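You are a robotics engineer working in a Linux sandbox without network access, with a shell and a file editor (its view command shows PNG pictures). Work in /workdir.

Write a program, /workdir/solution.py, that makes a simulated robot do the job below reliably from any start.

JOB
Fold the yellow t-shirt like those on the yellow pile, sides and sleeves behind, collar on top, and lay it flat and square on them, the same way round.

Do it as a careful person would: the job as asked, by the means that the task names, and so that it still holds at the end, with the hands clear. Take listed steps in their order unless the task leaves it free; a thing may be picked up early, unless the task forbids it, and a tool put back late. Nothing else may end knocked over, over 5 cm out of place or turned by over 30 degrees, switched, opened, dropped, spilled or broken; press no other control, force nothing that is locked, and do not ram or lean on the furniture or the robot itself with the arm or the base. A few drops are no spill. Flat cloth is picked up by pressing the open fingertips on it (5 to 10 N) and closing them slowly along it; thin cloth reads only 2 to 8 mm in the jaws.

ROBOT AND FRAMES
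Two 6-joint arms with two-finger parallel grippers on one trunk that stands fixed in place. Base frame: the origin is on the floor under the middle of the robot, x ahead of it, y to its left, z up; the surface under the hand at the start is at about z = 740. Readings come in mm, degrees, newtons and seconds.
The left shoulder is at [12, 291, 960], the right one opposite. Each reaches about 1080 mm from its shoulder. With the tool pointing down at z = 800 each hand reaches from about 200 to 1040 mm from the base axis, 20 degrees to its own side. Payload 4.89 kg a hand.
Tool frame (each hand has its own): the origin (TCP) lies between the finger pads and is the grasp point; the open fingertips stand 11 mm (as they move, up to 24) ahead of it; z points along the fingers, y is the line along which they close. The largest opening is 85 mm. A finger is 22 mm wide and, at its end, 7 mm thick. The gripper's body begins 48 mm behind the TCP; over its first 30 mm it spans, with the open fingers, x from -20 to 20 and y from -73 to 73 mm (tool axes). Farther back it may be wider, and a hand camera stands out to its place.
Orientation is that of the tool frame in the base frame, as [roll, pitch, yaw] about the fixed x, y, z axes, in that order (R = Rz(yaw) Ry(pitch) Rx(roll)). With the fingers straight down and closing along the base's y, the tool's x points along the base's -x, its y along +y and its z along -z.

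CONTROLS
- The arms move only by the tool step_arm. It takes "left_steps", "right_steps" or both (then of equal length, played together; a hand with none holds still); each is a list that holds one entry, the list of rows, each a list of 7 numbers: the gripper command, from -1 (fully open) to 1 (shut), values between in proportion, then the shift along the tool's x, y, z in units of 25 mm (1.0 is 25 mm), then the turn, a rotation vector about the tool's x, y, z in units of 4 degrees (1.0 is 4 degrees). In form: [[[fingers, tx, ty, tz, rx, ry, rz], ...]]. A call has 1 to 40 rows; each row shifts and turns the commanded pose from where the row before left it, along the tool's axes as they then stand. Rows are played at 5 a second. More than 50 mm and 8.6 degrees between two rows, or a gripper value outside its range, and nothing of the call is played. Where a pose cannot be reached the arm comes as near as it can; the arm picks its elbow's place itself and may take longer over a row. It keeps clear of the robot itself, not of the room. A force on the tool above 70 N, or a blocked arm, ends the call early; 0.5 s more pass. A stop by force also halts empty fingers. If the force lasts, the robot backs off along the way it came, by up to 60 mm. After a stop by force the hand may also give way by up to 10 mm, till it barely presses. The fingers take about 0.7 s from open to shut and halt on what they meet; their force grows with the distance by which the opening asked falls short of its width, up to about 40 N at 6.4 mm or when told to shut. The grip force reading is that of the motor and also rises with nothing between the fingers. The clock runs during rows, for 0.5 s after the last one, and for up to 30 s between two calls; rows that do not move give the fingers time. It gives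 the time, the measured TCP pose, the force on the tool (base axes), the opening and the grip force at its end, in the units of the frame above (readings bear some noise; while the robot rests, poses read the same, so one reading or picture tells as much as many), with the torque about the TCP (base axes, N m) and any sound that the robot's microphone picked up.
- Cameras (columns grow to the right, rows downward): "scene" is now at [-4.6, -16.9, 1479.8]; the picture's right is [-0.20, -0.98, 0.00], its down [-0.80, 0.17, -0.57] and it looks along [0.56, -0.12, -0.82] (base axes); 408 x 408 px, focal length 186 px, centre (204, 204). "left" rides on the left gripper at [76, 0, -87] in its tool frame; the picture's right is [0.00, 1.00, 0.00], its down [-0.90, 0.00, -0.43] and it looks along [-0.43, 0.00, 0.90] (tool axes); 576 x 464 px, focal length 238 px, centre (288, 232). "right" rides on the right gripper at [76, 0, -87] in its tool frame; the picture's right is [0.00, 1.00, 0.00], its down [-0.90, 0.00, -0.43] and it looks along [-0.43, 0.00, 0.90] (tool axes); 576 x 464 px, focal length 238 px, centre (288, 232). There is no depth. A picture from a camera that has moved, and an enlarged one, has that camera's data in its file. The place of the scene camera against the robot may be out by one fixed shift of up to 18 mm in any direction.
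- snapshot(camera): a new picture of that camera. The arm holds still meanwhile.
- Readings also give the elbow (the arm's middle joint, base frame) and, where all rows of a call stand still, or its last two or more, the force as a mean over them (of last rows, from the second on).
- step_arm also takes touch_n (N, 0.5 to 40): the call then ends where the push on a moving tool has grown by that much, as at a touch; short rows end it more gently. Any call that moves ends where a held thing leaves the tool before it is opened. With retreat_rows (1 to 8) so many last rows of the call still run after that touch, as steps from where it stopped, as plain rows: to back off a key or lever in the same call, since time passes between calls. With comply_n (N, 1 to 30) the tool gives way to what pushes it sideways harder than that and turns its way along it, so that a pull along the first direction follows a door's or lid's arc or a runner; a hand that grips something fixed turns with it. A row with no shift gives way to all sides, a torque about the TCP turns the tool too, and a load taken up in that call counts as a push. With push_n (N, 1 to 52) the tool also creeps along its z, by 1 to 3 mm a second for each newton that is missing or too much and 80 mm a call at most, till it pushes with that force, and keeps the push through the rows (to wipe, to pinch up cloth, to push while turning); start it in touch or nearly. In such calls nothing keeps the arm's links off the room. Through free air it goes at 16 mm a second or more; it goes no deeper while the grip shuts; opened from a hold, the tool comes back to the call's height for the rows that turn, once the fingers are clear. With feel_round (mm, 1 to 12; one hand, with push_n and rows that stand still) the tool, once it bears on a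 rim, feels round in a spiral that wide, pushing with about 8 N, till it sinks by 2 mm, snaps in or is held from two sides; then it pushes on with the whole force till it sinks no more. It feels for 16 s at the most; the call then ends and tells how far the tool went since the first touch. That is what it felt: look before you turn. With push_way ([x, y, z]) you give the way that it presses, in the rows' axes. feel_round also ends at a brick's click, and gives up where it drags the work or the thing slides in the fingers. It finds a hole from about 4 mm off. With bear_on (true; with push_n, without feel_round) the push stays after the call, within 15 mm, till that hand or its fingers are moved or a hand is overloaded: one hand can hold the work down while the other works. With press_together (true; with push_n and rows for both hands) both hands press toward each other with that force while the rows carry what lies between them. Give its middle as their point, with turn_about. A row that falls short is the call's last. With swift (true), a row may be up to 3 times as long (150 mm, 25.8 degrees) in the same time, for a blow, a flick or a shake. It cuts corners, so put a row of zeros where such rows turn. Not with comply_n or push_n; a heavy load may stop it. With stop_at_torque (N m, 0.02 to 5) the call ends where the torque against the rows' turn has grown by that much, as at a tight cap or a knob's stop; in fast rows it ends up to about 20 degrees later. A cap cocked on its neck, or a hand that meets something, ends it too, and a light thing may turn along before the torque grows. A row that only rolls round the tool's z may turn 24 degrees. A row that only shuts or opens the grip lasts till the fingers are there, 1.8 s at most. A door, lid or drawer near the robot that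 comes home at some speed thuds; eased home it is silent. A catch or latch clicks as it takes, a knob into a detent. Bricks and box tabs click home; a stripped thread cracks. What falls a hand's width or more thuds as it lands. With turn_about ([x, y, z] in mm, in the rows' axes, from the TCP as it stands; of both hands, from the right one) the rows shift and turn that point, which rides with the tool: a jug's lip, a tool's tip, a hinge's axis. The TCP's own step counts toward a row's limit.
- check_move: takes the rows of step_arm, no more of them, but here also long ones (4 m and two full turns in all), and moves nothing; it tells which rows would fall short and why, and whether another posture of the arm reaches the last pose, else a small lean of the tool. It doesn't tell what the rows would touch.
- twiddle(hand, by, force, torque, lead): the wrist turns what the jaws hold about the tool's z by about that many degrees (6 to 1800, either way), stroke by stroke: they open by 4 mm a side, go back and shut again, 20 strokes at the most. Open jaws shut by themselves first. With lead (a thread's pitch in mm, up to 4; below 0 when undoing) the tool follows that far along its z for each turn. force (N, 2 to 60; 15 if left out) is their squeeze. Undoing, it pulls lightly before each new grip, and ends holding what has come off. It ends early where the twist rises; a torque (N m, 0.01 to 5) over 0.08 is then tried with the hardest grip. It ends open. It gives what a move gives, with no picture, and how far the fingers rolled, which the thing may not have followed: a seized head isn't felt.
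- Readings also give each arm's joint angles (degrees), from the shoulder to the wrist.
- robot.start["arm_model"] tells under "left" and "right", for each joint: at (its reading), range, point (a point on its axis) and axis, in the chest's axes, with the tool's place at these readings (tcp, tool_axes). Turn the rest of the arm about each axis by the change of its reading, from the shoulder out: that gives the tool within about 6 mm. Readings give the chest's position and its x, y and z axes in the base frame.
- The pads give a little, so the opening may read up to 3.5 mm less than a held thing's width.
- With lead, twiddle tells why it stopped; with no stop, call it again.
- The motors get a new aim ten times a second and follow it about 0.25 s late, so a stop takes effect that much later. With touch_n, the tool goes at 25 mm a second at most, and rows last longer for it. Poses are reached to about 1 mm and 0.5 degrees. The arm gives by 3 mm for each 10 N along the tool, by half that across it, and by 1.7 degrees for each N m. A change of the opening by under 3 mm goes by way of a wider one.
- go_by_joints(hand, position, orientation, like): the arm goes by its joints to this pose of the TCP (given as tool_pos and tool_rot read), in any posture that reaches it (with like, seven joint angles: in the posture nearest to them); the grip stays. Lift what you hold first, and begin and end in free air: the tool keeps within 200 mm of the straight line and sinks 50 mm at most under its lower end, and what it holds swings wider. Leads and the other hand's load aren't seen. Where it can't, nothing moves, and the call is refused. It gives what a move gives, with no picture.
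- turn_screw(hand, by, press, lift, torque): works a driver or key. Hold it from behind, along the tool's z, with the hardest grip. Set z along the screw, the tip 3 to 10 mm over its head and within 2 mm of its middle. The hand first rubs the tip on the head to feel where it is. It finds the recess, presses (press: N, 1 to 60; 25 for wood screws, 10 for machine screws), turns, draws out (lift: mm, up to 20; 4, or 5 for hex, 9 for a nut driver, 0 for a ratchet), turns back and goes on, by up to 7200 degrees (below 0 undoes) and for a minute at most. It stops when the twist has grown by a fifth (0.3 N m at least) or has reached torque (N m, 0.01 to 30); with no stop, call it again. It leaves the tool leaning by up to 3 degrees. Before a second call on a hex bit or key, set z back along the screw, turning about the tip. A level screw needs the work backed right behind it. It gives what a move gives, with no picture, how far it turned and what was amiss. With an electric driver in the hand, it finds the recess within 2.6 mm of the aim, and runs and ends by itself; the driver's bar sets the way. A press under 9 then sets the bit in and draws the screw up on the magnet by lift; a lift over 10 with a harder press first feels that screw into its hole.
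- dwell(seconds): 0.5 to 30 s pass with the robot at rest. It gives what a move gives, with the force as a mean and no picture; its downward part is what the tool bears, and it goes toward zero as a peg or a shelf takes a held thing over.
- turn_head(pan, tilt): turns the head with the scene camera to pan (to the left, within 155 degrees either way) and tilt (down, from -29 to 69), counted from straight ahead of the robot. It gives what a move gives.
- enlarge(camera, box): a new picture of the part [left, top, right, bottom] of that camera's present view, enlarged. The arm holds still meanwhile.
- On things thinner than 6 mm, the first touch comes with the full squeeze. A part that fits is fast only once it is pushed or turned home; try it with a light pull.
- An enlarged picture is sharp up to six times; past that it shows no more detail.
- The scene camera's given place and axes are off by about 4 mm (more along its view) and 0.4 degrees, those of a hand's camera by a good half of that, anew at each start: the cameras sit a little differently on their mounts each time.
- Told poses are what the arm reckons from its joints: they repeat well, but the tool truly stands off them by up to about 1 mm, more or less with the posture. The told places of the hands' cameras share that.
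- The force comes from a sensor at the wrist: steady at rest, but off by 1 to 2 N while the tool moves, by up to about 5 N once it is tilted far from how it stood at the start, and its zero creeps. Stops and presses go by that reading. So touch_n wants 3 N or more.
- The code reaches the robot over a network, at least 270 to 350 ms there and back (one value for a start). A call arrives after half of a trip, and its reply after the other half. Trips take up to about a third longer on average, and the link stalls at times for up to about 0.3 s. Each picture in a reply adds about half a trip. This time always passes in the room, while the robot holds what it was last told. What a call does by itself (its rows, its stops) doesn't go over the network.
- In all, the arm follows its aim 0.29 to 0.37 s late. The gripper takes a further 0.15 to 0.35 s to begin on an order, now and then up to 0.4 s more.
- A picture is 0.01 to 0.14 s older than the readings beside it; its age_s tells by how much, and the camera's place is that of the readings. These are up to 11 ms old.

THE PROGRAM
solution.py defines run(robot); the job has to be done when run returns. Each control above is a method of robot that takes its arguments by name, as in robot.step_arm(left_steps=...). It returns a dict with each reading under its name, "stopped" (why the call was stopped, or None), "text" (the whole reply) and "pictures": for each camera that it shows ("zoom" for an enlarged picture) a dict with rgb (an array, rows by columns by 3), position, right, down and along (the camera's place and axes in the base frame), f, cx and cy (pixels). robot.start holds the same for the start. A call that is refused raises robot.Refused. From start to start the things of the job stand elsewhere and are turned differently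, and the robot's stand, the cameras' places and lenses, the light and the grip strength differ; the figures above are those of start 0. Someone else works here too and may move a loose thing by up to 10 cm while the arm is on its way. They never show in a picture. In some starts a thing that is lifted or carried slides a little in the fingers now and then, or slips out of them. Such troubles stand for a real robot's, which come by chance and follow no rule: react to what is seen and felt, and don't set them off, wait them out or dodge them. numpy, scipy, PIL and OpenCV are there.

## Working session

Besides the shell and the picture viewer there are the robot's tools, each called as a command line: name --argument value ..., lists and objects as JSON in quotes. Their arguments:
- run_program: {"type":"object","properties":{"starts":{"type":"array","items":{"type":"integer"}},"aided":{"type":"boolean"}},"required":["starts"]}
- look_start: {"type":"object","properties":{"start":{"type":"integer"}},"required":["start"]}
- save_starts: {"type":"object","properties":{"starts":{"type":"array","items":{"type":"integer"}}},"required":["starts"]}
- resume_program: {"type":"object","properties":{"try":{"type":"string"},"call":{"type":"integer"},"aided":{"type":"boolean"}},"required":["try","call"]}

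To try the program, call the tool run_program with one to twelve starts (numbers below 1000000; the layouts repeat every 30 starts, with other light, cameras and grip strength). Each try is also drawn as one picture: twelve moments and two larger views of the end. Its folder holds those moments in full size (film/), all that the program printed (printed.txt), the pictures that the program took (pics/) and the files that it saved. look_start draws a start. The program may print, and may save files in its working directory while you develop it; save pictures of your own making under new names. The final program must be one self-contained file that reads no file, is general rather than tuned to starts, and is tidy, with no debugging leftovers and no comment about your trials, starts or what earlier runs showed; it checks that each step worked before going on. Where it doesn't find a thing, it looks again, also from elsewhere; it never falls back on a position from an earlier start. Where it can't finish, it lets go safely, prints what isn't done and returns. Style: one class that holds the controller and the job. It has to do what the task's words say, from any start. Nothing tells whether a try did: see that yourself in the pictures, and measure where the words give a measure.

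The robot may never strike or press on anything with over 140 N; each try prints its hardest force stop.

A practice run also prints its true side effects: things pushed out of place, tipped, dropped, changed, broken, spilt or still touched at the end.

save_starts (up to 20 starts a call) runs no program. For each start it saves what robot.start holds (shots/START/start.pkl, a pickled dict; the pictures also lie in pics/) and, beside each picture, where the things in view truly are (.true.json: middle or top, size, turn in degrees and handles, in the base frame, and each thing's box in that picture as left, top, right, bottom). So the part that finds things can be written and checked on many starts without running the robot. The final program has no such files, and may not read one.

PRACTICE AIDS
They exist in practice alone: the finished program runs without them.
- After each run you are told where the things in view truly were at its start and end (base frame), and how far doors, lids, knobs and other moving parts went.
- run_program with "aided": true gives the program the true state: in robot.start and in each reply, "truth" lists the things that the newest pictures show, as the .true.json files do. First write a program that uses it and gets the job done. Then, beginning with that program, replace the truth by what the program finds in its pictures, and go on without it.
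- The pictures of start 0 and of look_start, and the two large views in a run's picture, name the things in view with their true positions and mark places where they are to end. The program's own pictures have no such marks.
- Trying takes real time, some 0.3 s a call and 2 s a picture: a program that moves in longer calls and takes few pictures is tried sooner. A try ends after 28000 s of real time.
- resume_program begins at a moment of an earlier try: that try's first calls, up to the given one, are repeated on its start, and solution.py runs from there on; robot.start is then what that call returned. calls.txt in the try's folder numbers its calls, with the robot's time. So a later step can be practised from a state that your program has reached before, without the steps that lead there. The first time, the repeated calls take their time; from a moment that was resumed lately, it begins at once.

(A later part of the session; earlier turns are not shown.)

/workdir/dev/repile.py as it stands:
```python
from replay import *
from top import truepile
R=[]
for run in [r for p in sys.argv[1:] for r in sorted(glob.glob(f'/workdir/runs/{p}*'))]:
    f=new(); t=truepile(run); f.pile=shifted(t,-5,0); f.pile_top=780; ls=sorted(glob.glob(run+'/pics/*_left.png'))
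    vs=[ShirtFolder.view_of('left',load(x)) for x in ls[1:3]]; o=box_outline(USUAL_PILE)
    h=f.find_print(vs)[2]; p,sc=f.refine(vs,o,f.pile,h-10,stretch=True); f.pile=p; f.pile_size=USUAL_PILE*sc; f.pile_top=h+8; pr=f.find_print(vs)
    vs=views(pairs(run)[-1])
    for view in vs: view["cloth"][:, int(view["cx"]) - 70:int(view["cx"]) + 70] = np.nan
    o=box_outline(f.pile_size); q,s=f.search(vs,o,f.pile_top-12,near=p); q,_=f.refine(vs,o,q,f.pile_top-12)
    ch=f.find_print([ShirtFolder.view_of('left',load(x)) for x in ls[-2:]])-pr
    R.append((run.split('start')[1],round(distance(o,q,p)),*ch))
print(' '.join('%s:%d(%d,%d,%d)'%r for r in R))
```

run_program --starts '[198,199,200,201,202,203,204,205,206,207,208,209]'

```text
start 198: the program ran to its end; ended at 149 s after 69 calls; force stops 0; side effects: none; picture: runs/026_start198/film.png
truly, at the start (base frame, mm): yellow t-shirt middle [564.0, -216.0, 742.0], its own corners (two of the hem, then the upper outer ends) [[327.0, -57.0, 742.0], [338.0, -389.0, 742.0], [687.0, -464.0, 743.0], [671.0, 40.0, 743.0]], the middle of its top edge [767.0, -209.0, 742.0], 100% lying open; folded yellow t-shirt middle [656.0, 227.0, 771.0], turned -114.0 degrees; folded yellow t-shirt middle [665.0, 232.0, 750.0], turned -116.0 degrees; leaflet middle [932.0, 120.0, 873.0], turned -90.0 degrees; coffee flask middle [620.0, 428.0, 776.0], turned -90.0 degrees; leaflet middle [932.0, -330.0, 873.0], turned -90.0 degrees; drip needle middle [530.0, 477.0, 792.0], turned 90.0 degrees
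truly, at the end (base frame, mm): yellow t-shirt middle [645.0, 234.0, 796.0], its own corners (two of the hem, then the upper outer ends) [[725.0, 208.0, 786.0], [697.0, 201.0, 794.0], [715.0, 266.0, 796.0], [690.0, 164.0, 791.0]], the middle of its top edge [753.0, 189.0, 783.0], 27% lying open; folded yellow t-shirt middle [656.0, 227.0, 771.0], turned -114.0 degrees; folded yellow t-shirt middle [665.0, 232.0, 750.0], turned -116.0 degrees; leaflet middle [932.0, 120.0, 873.0], turned -90.0 degrees; grounds cup middle [707.0, 428.0, 774.0], turned -90.0 degrees; coffee flask middle [620.0, 428.0, 776.0], turned -90.0 degrees; water tank middle [793.0, 428.0, 787.0], turned -90.0 degrees; drip needle middle [530.0, 477.0, 792.0], turned 90.0 degrees
Done: the folded shirt lies flat and square on the pile.

start 199: the program ran to its end; ended at 139 s after 69 calls; force stops 0; side effects: none; picture: runs/026_start199/film.png
truly, at the start (base frame, mm): yellow t-shirt middle [486.0, -189.0, 742.0], its own corners (two of the hem, then the upper outer ends) [[235.0, -54.0, 742.0], [278.0, -384.0, 742.0], [633.0, -424.0, 743.0], [567.0, 76.0, 743.0]], the middle of its top edge [687.0, -162.0, 742.0], 100% lying open; folded yellow t-shirt middle [493.0, 228.0, 771.0], turned -93.0 degrees; folded yellow t-shirt middle [503.0, 228.0, 750.0], turned -96.0 degrees; leaflet middle [882.0, 120.0, 873.0], turned -90.0 degrees
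truly, at the end (base frame, mm): yellow t-shirt middle [482.0, 233.0, 795.0], its own corners (two of the hem, then the upper outer ends) [[567.0, 233.0, 786.0], [559.0, 218.0, 787.0], [520.0, 268.0, 797.0], [531.0, 185.0, 796.0]], the middle of its top edge [596.0, 226.0, 783.0], 26% lying open; folded yellow t-shirt middle [493.0, 228.0, 771.0], turned -93.0 degrees; folded yellow t-shirt middle [503.0, 228.0, 750.0], turned -96.0 degrees; coffee flask middle [570.0, 428.0, 776.0], turned -90.0 degrees; drip needle middle [480.0, 477.0, 792.0], turned 90.0 degrees; grounds cup middle [657.0, 428.0, 774.0], turned -90.0 degrees; leaflet middle [882.0, 120.0, 873.0], turned -90.0 degrees; water tank middle [743.0, 428.0, 787.0], turned -90.0 degrees; drip needle middle [480.0, 533.0, 792.0], turned 90.0 degrees
Done: the folded shirt lies flat and square on the pile.

start 200: the program ran to its end; ended at 153 s after 69 calls; force stops 0; side effects: none; picture: runs/026_start200/film.png
truly, at the start (base frame, mm): yellow t-shirt middle [467.0, -198.0, 742.0], its own corners (two of the hem, then the upper outer ends) [[239.0, -27.0, 742.0], [232.0, -360.0, 742.0], [577.0, -453.0, 743.0], [587.0, 52.0, 743.0]], the middle of its top edge [670.0, -202.0, 742.0], 100% lying open; folded yellow t-shirt middle [553.0, 229.0, 771.0], turned -88.0 degrees; leaflet middle [882.0, 120.0, 873.0], turned -90.0 degrees; folded yellow t-shirt middle [563.0, 233.0, 750.0], turned -91.0 degrees; grounds cup middle [657.0, 428.0, 774.0], turned -90.0 degrees; coffee flask middle [570.0, 428.0, 776.0], turned -90.0 degrees; water tank middle [743.0, 428.0, 787.0], turned -90.0 degrees
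truly, at the end (base frame, mm): yellow t-shirt middle [534.0, 229.0, 796.0], its own corners (two of the hem, then the upper outer ends) [[613.0, 222.0, 785.0], [601.0, 203.0, 788.0], [583.0, 291.0, 801.0], [615.0, 202.0, 783.0]], the middle of its top edge [653.0, 235.0, 783.0], 27% lying open; folded yellow t-shirt middle [553.0, 229.0, 771.0], turned -88.0 degrees; folded yellow t-shirt middle [563.0, 233.0, 750.0], turned -91.0 degrees; leaflet middle [882.0, 120.0, 873.0], turned -90.0 degrees; coffee flask middle [570.0, 428.0, 776.0], turned -90.0 degrees; grounds cup middle [657.0, 428.0, 774.0], turned -90.0 degrees; water tank middle [743.0, 428.0, 787.0], turned -90.0 degrees; drip needle middle [480.0, 477.0, 792.0], turned 90.0 degrees; drip needle middle [480.0, 533.0, 792.0], turned 90.0 degrees; mesh filter middle [647.0, 515.0, 770.0], turned 90.0 degrees
Done: the folded shirt lies flat and square on the pile.

start 201: the program ran to its end; ended at 160 s after 69 calls; force stops 0; side effects: none; picture: runs/026_start201/film.png
truly, at the start (base frame, mm): yellow t-shirt middle [558.0, -188.0, 742.0], its own corners (two of the hem, then the upper outer ends) [[352.0, 9.0, 742.0], [306.0, -321.0, 742.0], [637.0, -453.0, 743.0], [706.0, 47.0, 743.0]], the middle of its top edge [759.0, -215.0, 742.0], 100% lying open; folded yellow t-shirt middle [657.0, 260.0, 771.0], turned -94.0 degrees; folded yellow t-shirt middle [667.0, 259.0, 750.0], turned -97.0 degrees; leaflet middle [932.0, 120.0, 873.0], turned -90.0 degrees
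truly, at the end (base frame, mm): yellow t-shirt middle [645.0, 263.0, 796.0], its own corners (two of the hem, then the upper outer ends) [[733.0, 265.0, 786.0], [713.0, 223.0, 787.0], [690.0, 311.0, 795.0], [691.0, 214.0, 798.0]], the middle of its top edge [760.0, 252.0, 783.0], 27% lying open; folded yellow t-shirt middle [657.0, 260.0, 771.0], turned -94.0 degrees; folded yellow t-shirt middle [667.0, 259.0, 750.0], turned -97.0 degrees; leaflet middle [932.0, 120.0, 873.0], turned -90.0 degrees; grounds cup middle [707.0, 428.0, 774.0], turned -90.0 degrees; water tank middle [793.0, 428.0, 787.0], turned -90.0 degrees; coffee flask middle [620.0, 428.0, 776.0], turned -90.0 degrees; drip needle middle [530.0, 477.0, 792.0], turned 90.0 degrees; mesh filter middle [697.0, 515.0, 770.0], turned 90.0 degrees; tank lid middle [783.0, 515.0, 748.0], turned 90.0 degrees; cork funnel middle [610.0, 515.0, 748.0], turned 90.0 degrees; drip needle middle [530.0, 533.0, 792.0], turned 90.0 degrees
Done: the folded shirt lies flat and square on the pile.

start 202: the program ran to its end; ended at 139 s after 69 calls; force stops 0; side effects: none; picture: runs/026_start202/film.png
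truly, at the start (base frame, mm): yellow t-shirt middle [545.0, -165.0, 742.0], its own corners (two of the hem, then the upper outer ends) [[313.0, 0.0, 742.0], [315.0, -332.0, 742.0], [661.0, -416.0, 743.0], [658.0, 88.0, 743.0]], the middle of its top edge [748.0, -164.0, 742.0], 100% lying open; leaflet middle [882.0, 120.0, 873.0], turned -90.0 degrees; folded yellow t-shirt middle [469.0, 213.0, 771.0], turned -76.0 degrees; folded yellow t-shirt middle [479.0, 225.0, 750.0], turned -79.0 degrees
truly, at the end (base frame, mm): yellow t-shirt middle [459.0, 209.0, 794.0], its own corners (two of the hem, then the upper outer ends) [[543.0, 246.0, 786.0], [526.0, 206.0, 793.0], [514.0, 270.0, 796.0], [527.0, 187.0, 795.0]], the middle of its top edge [573.0, 242.0, 783.0], 28% lying open; folded yellow t-shirt middle [469.0, 213.0, 771.0], turned -76.0 degrees; folded yellow t-shirt middle [479.0, 225.0, 750.0], turned -79.0 degrees; coffee flask middle [570.0, 428.0, 776.0], turned -90.0 degrees; drip needle middle [480.0, 477.0, 792.0], turned 90.0 degrees; grounds cup middle [657.0, 428.0, 774.0], turned -90.0 degrees; leaflet middle [882.0, 120.0, 873.0], turned -90.0 degrees; water tank middle [743.0, 428.0, 787.0], turned -90.0 degrees; drip needle middle [480.0, 533.0, 792.0], turned 90.0 degrees
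Done: the folded shirt lies flat and square on the pile.

start 203: the program ran to its end; ended at 142 s after 69 calls; force stops 0; side effects: none; picture: runs/026_start203/film.png
truly, at the start (base frame, mm): yellow t-shirt middle [499.0, -225.0, 742.0], its own corners (two of the hem, then the upper outer ends) [[295.0, -26.0, 742.0], [245.0, -355.0, 742.0], [575.0, -491.0, 742.0], [650.0, 8.0, 743.0]], the middle of its top edge [700.0, -255.0, 742.0], 100% lying open; folded yellow t-shirt middle [498.0, 251.0, 771.0], turned -66.0 degrees; folded yellow t-shirt middle [506.0, 258.0, 750.0], turned -68.0 degrees; leaflet middle [882.0, 120.0, 873.0], turned -90.0 degrees; leaflet middle [882.0, -330.0, 873.0], turned -90.0 degrees
truly, at the end (base frame, mm): yellow t-shirt middle [491.0, 250.0, 796.0], its own corners (two of the hem, then the upper outer ends) [[532.0, 279.0, 783.0], [571.0, 254.0, 789.0], [512.0, 305.0, 800.0], [555.0, 228.0, 795.0]], the middle of its top edge [597.0, 293.0, 783.0], 26% lying open; folded yellow t-shirt middle [498.0, 251.0, 771.0], turned -66.0 degrees; folded yellow t-shirt middle [506.0, 258.0, 750.0], turned -68.0 degrees; coffee flask middle [570.0, 428.0, 776.0], turned -90.0 degrees; grounds cup middle [657.0, 428.0, 774.0], turned -90.0 degrees; drip needle middle [480.0, 477.0, 792.0], turned 90.0 degrees; water tank middle [743.0, 428.0, 787.0], turned -90.0 degrees; leaflet middle [882.0, -330.0, 873.0], turned -90.0 degrees; leaflet middle [882.0, 120.0, 873.0], turned -90.0 degrees; drip needle middle [480.0, 533.0, 792.0], turned 90.0 degrees; cork funnel middle [560.0, 515.0, 748.0], turned 90.0 degrees; mesh filter middle [647.0, 515.0, 770.0], turned 90.0 degrees; tank lid middle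 [733.0, 515.0, 748.0], turned 90.0 degrees
Done: the folded shirt lies flat and square on the pile.

start 204: the program ran to its end; ended at 135 s after 69 calls; force stops 0; side effects: none; picture: runs/026_start204/film.png
truly, at the start (base frame, mm): yellow t-shirt middle [532.0, -168.0, 742.0], its own corners (two of the hem, then the upper outer ends) [[300.0, -3.0, 742.0], [301.0, -336.0, 742.0], [648.0, -420.0, 743.0], [645.0, 85.0, 743.0]], the middle of its top edge [735.0, -167.0, 742.0], 100% lying open; folded yellow t-shirt middle [460.0, 253.0, 771.0], turned -87.0 degrees; folded yellow t-shirt middle [471.0, 258.0, 750.0], turned -90.0 degrees; leaflet middle [882.0, 120.0, 873.0], turned -90.0 degrees
truly, at the end (base frame, mm): yellow t-shirt middle [447.0, 253.0, 795.0], its own corners (two of the hem, then the upper outer ends) [[510.0, 271.0, 783.0], [528.0, 242.0, 787.0], [489.0, 306.0, 796.0], [517.0, 218.0, 799.0]], the middle of its top edge [563.0, 259.0, 783.0], 27% lying open; folded yellow t-shirt middle [460.0, 253.0, 771.0], turned -87.0 degrees; folded yellow t-shirt middle [471.0, 258.0, 750.0], turned -90.0 degrees; coffee flask middle [570.0, 428.0, 776.0], turned -90.0 degrees; drip needle middle [480.0, 477.0, 792.0], turned 90.0 degrees; grounds cup middle [657.0, 428.0, 774.0], turned -90.0 degrees; drip needle middle [480.0, 533.0, 792.0], turned 90.0 degrees; water tank middle [743.0, 428.0, 787.0], turned -90.0 degrees; leaflet middle [882.0, 120.0, 873.0], turned -90.0 degrees; cork funnel middle [560.0, 515.0, 748.0], turned 90.0 degrees; mesh filter middle [647.0, 515.0, 770.0], turned 90.0 degrees
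Done: the folded shirt lies flat and square on the pile.

start 205: the program ran to its end; ended at 141 s after 69 calls; force stops 0; side effects: none; picture: runs/026_start205/film.png
truly, at the start (base frame, mm): yellow t-shirt middle [600.0, -201.0, 742.0], its own corners (two of the hem, then the upper outer ends) [[379.0, -21.0, 742.0], [359.0, -354.0, 742.0], [700.0, -460.0, 743.0], [730.0, 44.0, 743.0]], the middle of its top edge [803.0, -213.0, 742.0], 100% lying open; folded yellow t-shirt middle [649.0, 252.0, 771.0], turned -103.0 degrees; folded yellow t-shirt middle [658.0, 252.0, 750.0], turned -106.0 degrees; leaflet middle [982.0, -330.0, 873.0], turned -90.0 degrees
truly, at the end (base frame, mm): yellow t-shirt middle [640.0, 255.0, 796.0], its own corners (two of the hem, then the upper outer ends) [[713.0, 234.0, 786.0], [704.0, 230.0, 790.0], [703.0, 284.0, 797.0], [692.0, 187.0, 792.0]], the middle of its top edge [753.0, 225.0, 783.0], 27% lying open; folded yellow t-shirt middle [649.0, 252.0, 771.0], turned -103.0 degrees; folded yellow t-shirt middle [658.0, 252.0, 750.0], turned -106.0 degrees; coffee flask middle [670.0, 428.0, 776.0], turned -90.0 degrees; grounds cup middle [757.0, 428.0, 774.0], turned -90.0 degrees; leaflet middle [982.0, 120.0, 873.0], turned -90.0 degrees; drip needle middle [580.0, 477.0, 792.0], turned 90.0 degrees; water tank middle [843.0, 428.0, 787.0], turned -90.0 degrees; drip needle middle [580.0, 533.0, 792.0], turned 90.0 degrees; cork funnel middle [660.0, 515.0, 748.0], turned 90.0 degrees; mesh filter middle [747.0, 515.0, 770.0], turned 90.0 degrees
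Done: the folded shirt lies flat and square on the pile.

start 206: the program ran to its end; ended at 148 s after 69 calls; force stops 0; side effects: none; picture: runs/026_start206/film.png
truly, at the start (base frame, mm): yellow t-shirt middle [498.0, -208.0, 742.0], its own corners (two of the hem, then the upper outer ends) [[290.0, -13.0, 742.0], [247.0, -343.0, 742.0], [579.0, -472.0, 742.0], [644.0, 28.0, 743.0]], the middle of its top edge [699.0, -234.0, 742.0], 100% lying open; folded yellow t-shirt middle [511.0, 245.0, 771.0], turned -82.0 degrees; folded yellow t-shirt middle [522.0, 255.0, 750.0], turned -84.0 degrees; leaflet middle [882.0, 120.0, 873.0], turned -90.0 degrees
truly, at the end (base frame, mm): yellow t-shirt middle [497.0, 251.0, 795.0], its own corners (two of the hem, then the upper outer ends) [[587.0, 283.0, 788.0], [577.0, 235.0, 789.0], [522.0, 297.0, 795.0], [545.0, 243.0, 798.0]], the middle of its top edge [613.0, 267.0, 783.0], 26% lying open; folded yellow t-shirt middle [511.0, 245.0, 771.0], turned -82.0 degrees; folded yellow t-shirt middle [522.0, 255.0, 750.0], turned -84.0 degrees; coffee flask middle [570.0, 428.0, 776.0], turned -90.0 degrees; grounds cup middle [657.0, 428.0, 774.0], turned -90.0 degrees; drip needle middle [480.0, 477.0, 792.0], turned 90.0 degrees; leaflet middle [882.0, 120.0, 873.0], turned -90.0 degrees; water tank middle [743.0, 428.0, 787.0], turned -90.0 degrees; drip needle middle [480.0, 533.0, 792.0], turned 90.0 degrees; cork funnel middle [560.0, 515.0, 748.0], turned 90.0 degrees; mesh filter middle [647.0, 515.0, 770.0], turned 90.0 degrees
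Done: the folded shirt lies flat and square on the pile.

start 207: the program ran to its end; ended at 133 s after 69 calls; force stops 0; side effects: none; picture: runs/026_start207/film.png
truly, at the start (base frame, mm): yellow t-shirt middle [531.0, -229.0, 742.0], its own corners (two of the hem, then the upper outer ends) [[302.0, -59.0, 742.0], [297.0, -392.0, 742.0], [640.0, -482.0, 743.0], [649.0, 22.0, 743.0]], the middle of its top edge [734.0, -232.0, 742.0], 100% lying open; folded yellow t-shirt middle [589.0, 243.0, 771.0], turned -98.0 degrees; folded yellow t-shirt middle [598.0, 239.0, 750.0], turned -101.0 degrees; leaflet middle [882.0, 120.0, 873.0], turned -90.0 degrees; leaflet middle [882.0, -330.0, 873.0], turned -90.0 degrees
truly, at the end (base frame, mm): yellow t-shirt middle [580.0, 239.0, 795.0], its own corners (two of the hem, then the upper outer ends) [[666.0, 233.0, 786.0], [651.0, 206.0, 787.0], [637.0, 289.0, 799.0], [629.0, 182.0, 796.0]], the middle of its top edge [697.0, 225.0, 783.0], 27% lying open; folded yellow t-shirt middle [589.0, 243.0, 771.0], turned -98.0 degrees; folded yellow t-shirt middle [598.0, 239.0, 750.0], turned -101.0 degrees; leaflet middle [882.0, 120.0, 873.0], turned -90.0 degrees; grounds cup middle [657.0, 428.0, 774.0], turned -90.0 degrees; coffee flask middle [570.0, 428.0, 776.0], turned -90.0 degrees; water tank middle [743.0, 428.0, 787.0], turned -90.0 degrees; drip needle middle [480.0, 477.0, 792.0], turned 90.0 degrees; mesh filter middle [647.0, 515.0, 770.0], turned 90.0 degrees; cork funnel middle [560.0, 515.0, 748.0], turned 90.0 degrees; drip needle middle [480.0, 533.0, 792.0], turned 90.0 degrees
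Done: the folded shirt lies flat and square on the pile.

start 208: the program ran to its end; ended at 136 s after 69 calls; force stops 0; side effects: none; picture: runs/026_start208/film.png
truly, at the start (base frame, mm): yellow t-shirt middle [526.0, -184.0, 742.0], its own corners (two of the hem, then the upper outer ends) [[286.0, -31.0, 742.0], [304.0, -363.0, 742.0], [655.0, -430.0, 743.0], [627.0, 74.0, 743.0]], the middle of its top edge [729.0, -173.0, 742.0], 100% lying open; folded yellow t-shirt middle [569.0, 232.0, 771.0], turned -96.0 degrees; folded yellow t-shirt middle [579.0, 230.0, 750.0], turned -98.0 degrees; leaflet middle [882.0, 120.0, 873.0], turned -90.0 degrees
truly, at the end (base frame, mm): yellow t-shirt middle [563.0, 227.0, 796.0], its own corners (two of the hem, then the upper outer ends) [[631.0, 218.0, 783.0], [616.0, 207.0, 786.0], [605.0, 271.0, 796.0], [616.0, 203.0, 797.0]], the middle of its top edge [676.0, 211.0, 783.0], 25% lying open; folded yellow t-shirt middle [569.0, 232.0, 771.0], turned -96.0 degrees; folded yellow t-shirt middle [579.0, 230.0, 750.0], turned -98.0 degrees; leaflet middle [882.0, 120.0, 873.0], turned -90.0 degrees; coffee flask middle [570.0, 428.0, 776.0], turned -90.0 degrees; grounds cup middle [657.0, 428.0, 774.0], turned -90.0 degrees; water tank middle [743.0, 428.0, 787.0], turned -90.0 degrees; drip needle middle [480.0, 477.0, 792.0], turned 90.0 degrees; mesh filter middle [647.0, 515.0, 770.0], turned 90.0 degrees
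Done: the folded shirt lies flat and square on the pile.

start 209: the program ran to its end; ended at 145 s after 69 calls; force stops 0; side effects: none; picture: runs/026_start209/film.png
truly, at the start (base frame, mm): yellow t-shirt middle [527.0, -227.0, 742.0], its own corners (two of the hem, then the upper outer ends) [[288.0, -72.0, 742.0], [304.0, -405.0, 742.0], [654.0, -474.0, 743.0], [630.0, 30.0, 743.0]], the middle of its top edge [730.0, -218.0, 742.0], 100% lying open; folded yellow t-shirt middle [441.0, 269.0, 771.0], turned -100.0 degrees; leaflet middle [882.0, 120.0, 873.0], turned -90.0 degrees; folded yellow t-shirt middle [451.0, 266.0, 750.0], turned -103.0 degrees; leaflet middle [882.0, -330.0, 873.0], turned -90.0 degrees
truly, at the end (base frame, mm): yellow t-shirt middle [422.0, 272.0, 796.0], its own corners (two of the hem, then the upper outer ends) [[500.0, 257.0, 786.0], [480.0, 256.0, 791.0], [484.0, 306.0, 796.0], [448.0, 210.0, 796.0]], the middle of its top edge [545.0, 250.0, 785.0], 26% lying open; folded yellow t-shirt middle [441.0, 269.0, 771.0], turned -100.0 degrees; folded yellow t-shirt middle [451.0, 266.0, 750.0], turned -103.0 degrees; drip needle middle [480.0, 477.0, 792.0], turned 90.0 degrees; coffee flask middle [570.0, 428.0, 776.0], turned -90.0 degrees; grounds cup middle [657.0, 428.0, 774.0], turned -90.0 degrees; drip needle middle [480.0, 533.0, 792.0], turned 90.0 degrees; cork funnel middle [560.0, 515.0, 748.0], turned 90.0 degrees; water tank middle [743.0, 428.0, 787.0], turned -90.0 degrees
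Done: the folded shirt lies flat and square on the pile.
```

```bash
cd /workdir; cd dev; python3 ends.py 026 | cut -c1-95; python3 repile.py 026
```

```text
026_start198 v  along -121 118 across: fold (89, -84) mid (98, -86) shoulder (103, -86) top 0
026_start199 v  along -117 115 across: fold (92, -84) mid (96, -86) shoulder (98, -87) top 0
026_start200 v  along -134 112 across: fold (94, -85) mid (102, -86) shoulder (104, -87) top 0
026_start201 v  along -117 119 across: fold (91, -83) mid (95, -90) shoulder (95, -89) top 0
026_start202 v  along -120 119 across: fold (88, -85) mid (99, -93) shoulder (103, -97) top 0
026_start203 v  along -111 124 across: fold (92, -86) mid (94, -88) shoulder (97, -88) top 0
026_start204 v  along -121 119 across: fold (87, -88) mid (98, -90) shoulder (102, -90) top 0
026_start205 v  along -118 118 across: fold (87, -83) mid (89, -87) shoulder (97, -93) top 0
026_start206 v  along -118 115 across: fold (92, -83) mid (100, -86) shoulder (102, -86) top 0
026_start207 v  along -115 121 across: fold (81, -91) mid (86, -97) shoulder (88, -100) top 0
026_start208 v  along -112 120 across: fold (79, -89) mid (80, -97) shoulder (81, -100) top 0
026_start209 v  along -128 115 across: fold (89, -85) mid (88, -89) shoulder (84, -90) top 0
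198:6(10,-3,42) 199:3(12,-3,36) 200:9(6,-1,38) 201:3(9,0,42) 202:6(12,-5,36) 203:2(17,-4,39) 204:6(10,-7,35) 205:5(12,-4,39) 206:2(10,2,39) 207:7(15,-10,37) 208:9(19,-6,42) 209:7(11,-3,44)
```

View /workdir/dev/m.png

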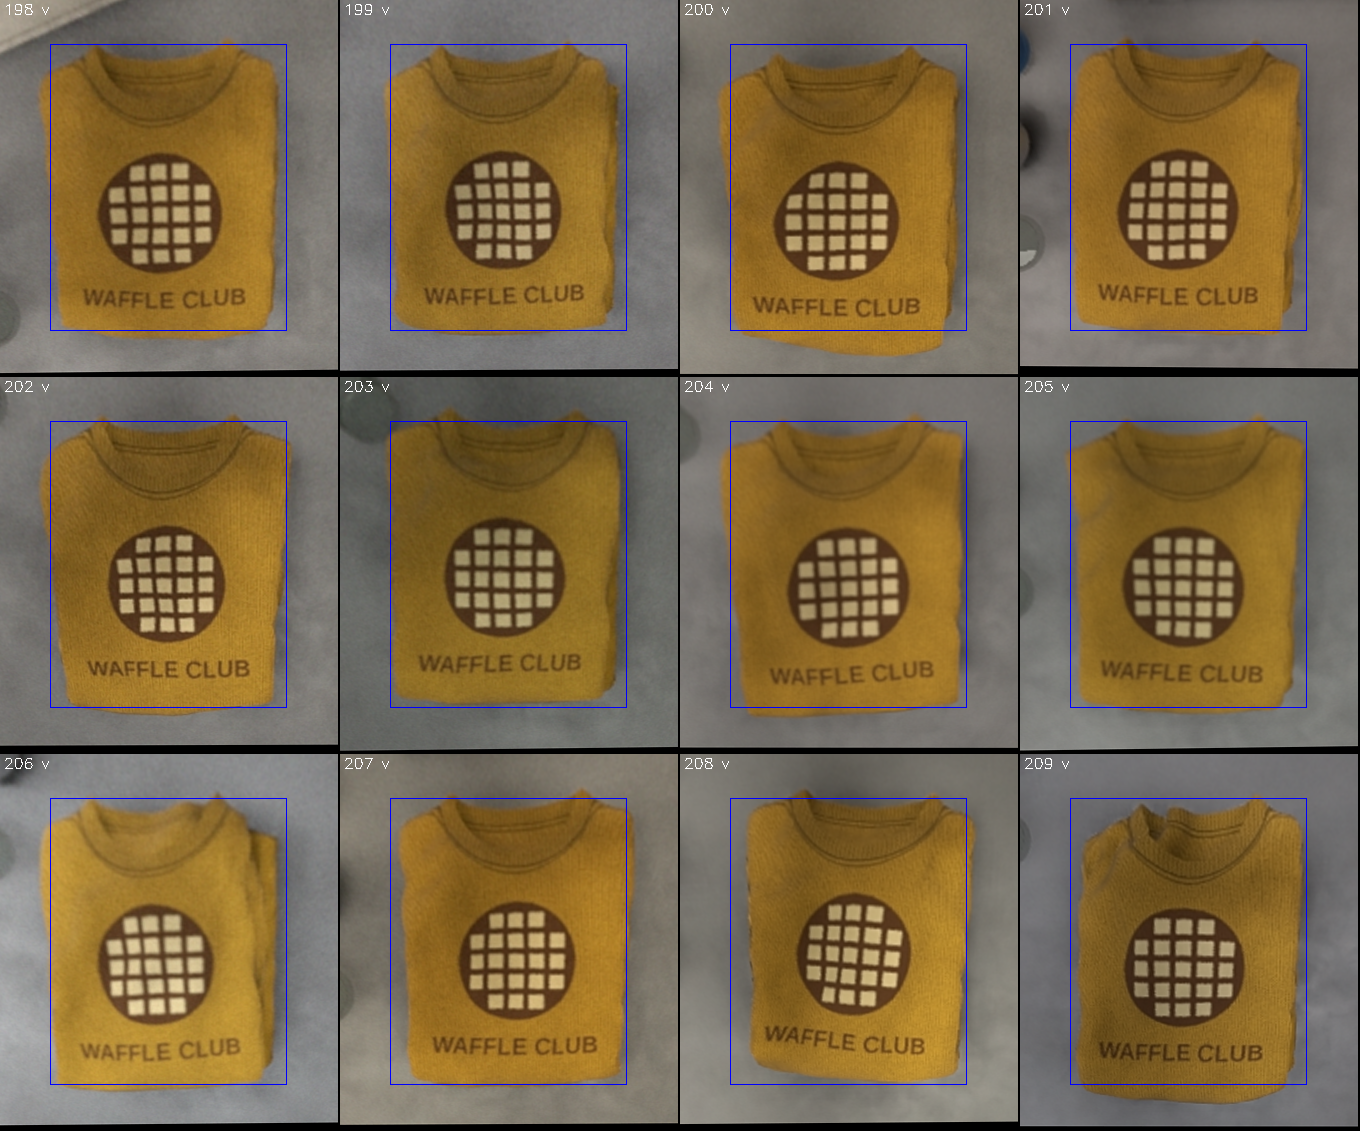

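```bash
cd /workdir; cat dev/ends.py; ls; ls runs 2>/dev/null | tail -5
```

```text
from top import *
import re
ims=[]
runs=[r for p in sys.argv[1:] for r in glob.glob(f'/workdir/runs/{p}*')]
def var(r):
    m=re.search(r'VARIANT (\S+)',open(r+'/log.txt').read()) if os.path.exists(r+'/log.txt') else None
    return m.group(1) if m else ''
for run in sorted(runs,key=lambda r:(var(r),int(r.split('start')[1]))):
    f=sorted(glob.glob(run+'/pics/*_left.png'))[-1]
    try: pl=truepile(run)
    except Exception as e: print(run,e); continue
    p=load(f); im,px=rect(p,pl,788,(-150,150),(-135,135),0.8)
    v=ShirtFolder.view_of('x',p); A,L=np.meshgrid(np.arange(-160,160.),np.arange(-150,150.),indexing='ij')
    m=(np.nan_to_num(ShirtFolder.sample(v,spot(pl,A,L,788)))>0.5).astype('u1')
    ct=max(cv2.findContours(m,0,1)[0],key=len); m=cv2.drawContours(np.zeros_like(m),[ct],0,1,-1)>0
    w=lambda a0,a1:(int(L[m&(A>a0)&(A<a1)].max()),int(L[m&(A>a0)&(A<a1)].min())) if (m&(A>a0)&(A<a1)).any() else None
    T=[t for T in truths(run) for t in T['things'] if t['name']=='yellow t-shirt'][-1] if os.path.exists(run+'/truth.jsonl') else {'top_z':782}
    print(run.split('/')[-1],'v',var(run),'along',int(A[m].min()),int(A[m].max()),'across: fold',w(-100,-60),'mid',w(-30,30),'shoulder',w(40,100),'top',T['top_z']-782)
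    cv2.rectangle(im,px(114.5,94.5),px(-114.5,-94.5),(255,0,0),1); cv2.putText(im,run.split('start')[1]+' v'+var(run),(3,14),0,.5,(255,255,255)); ims.append(im)
grid(ims,4)
__pycache__
dev
pics
runs
shots
solution.py
start0
026_start205
026_start206
026_start207
026_start208
026_start209
```

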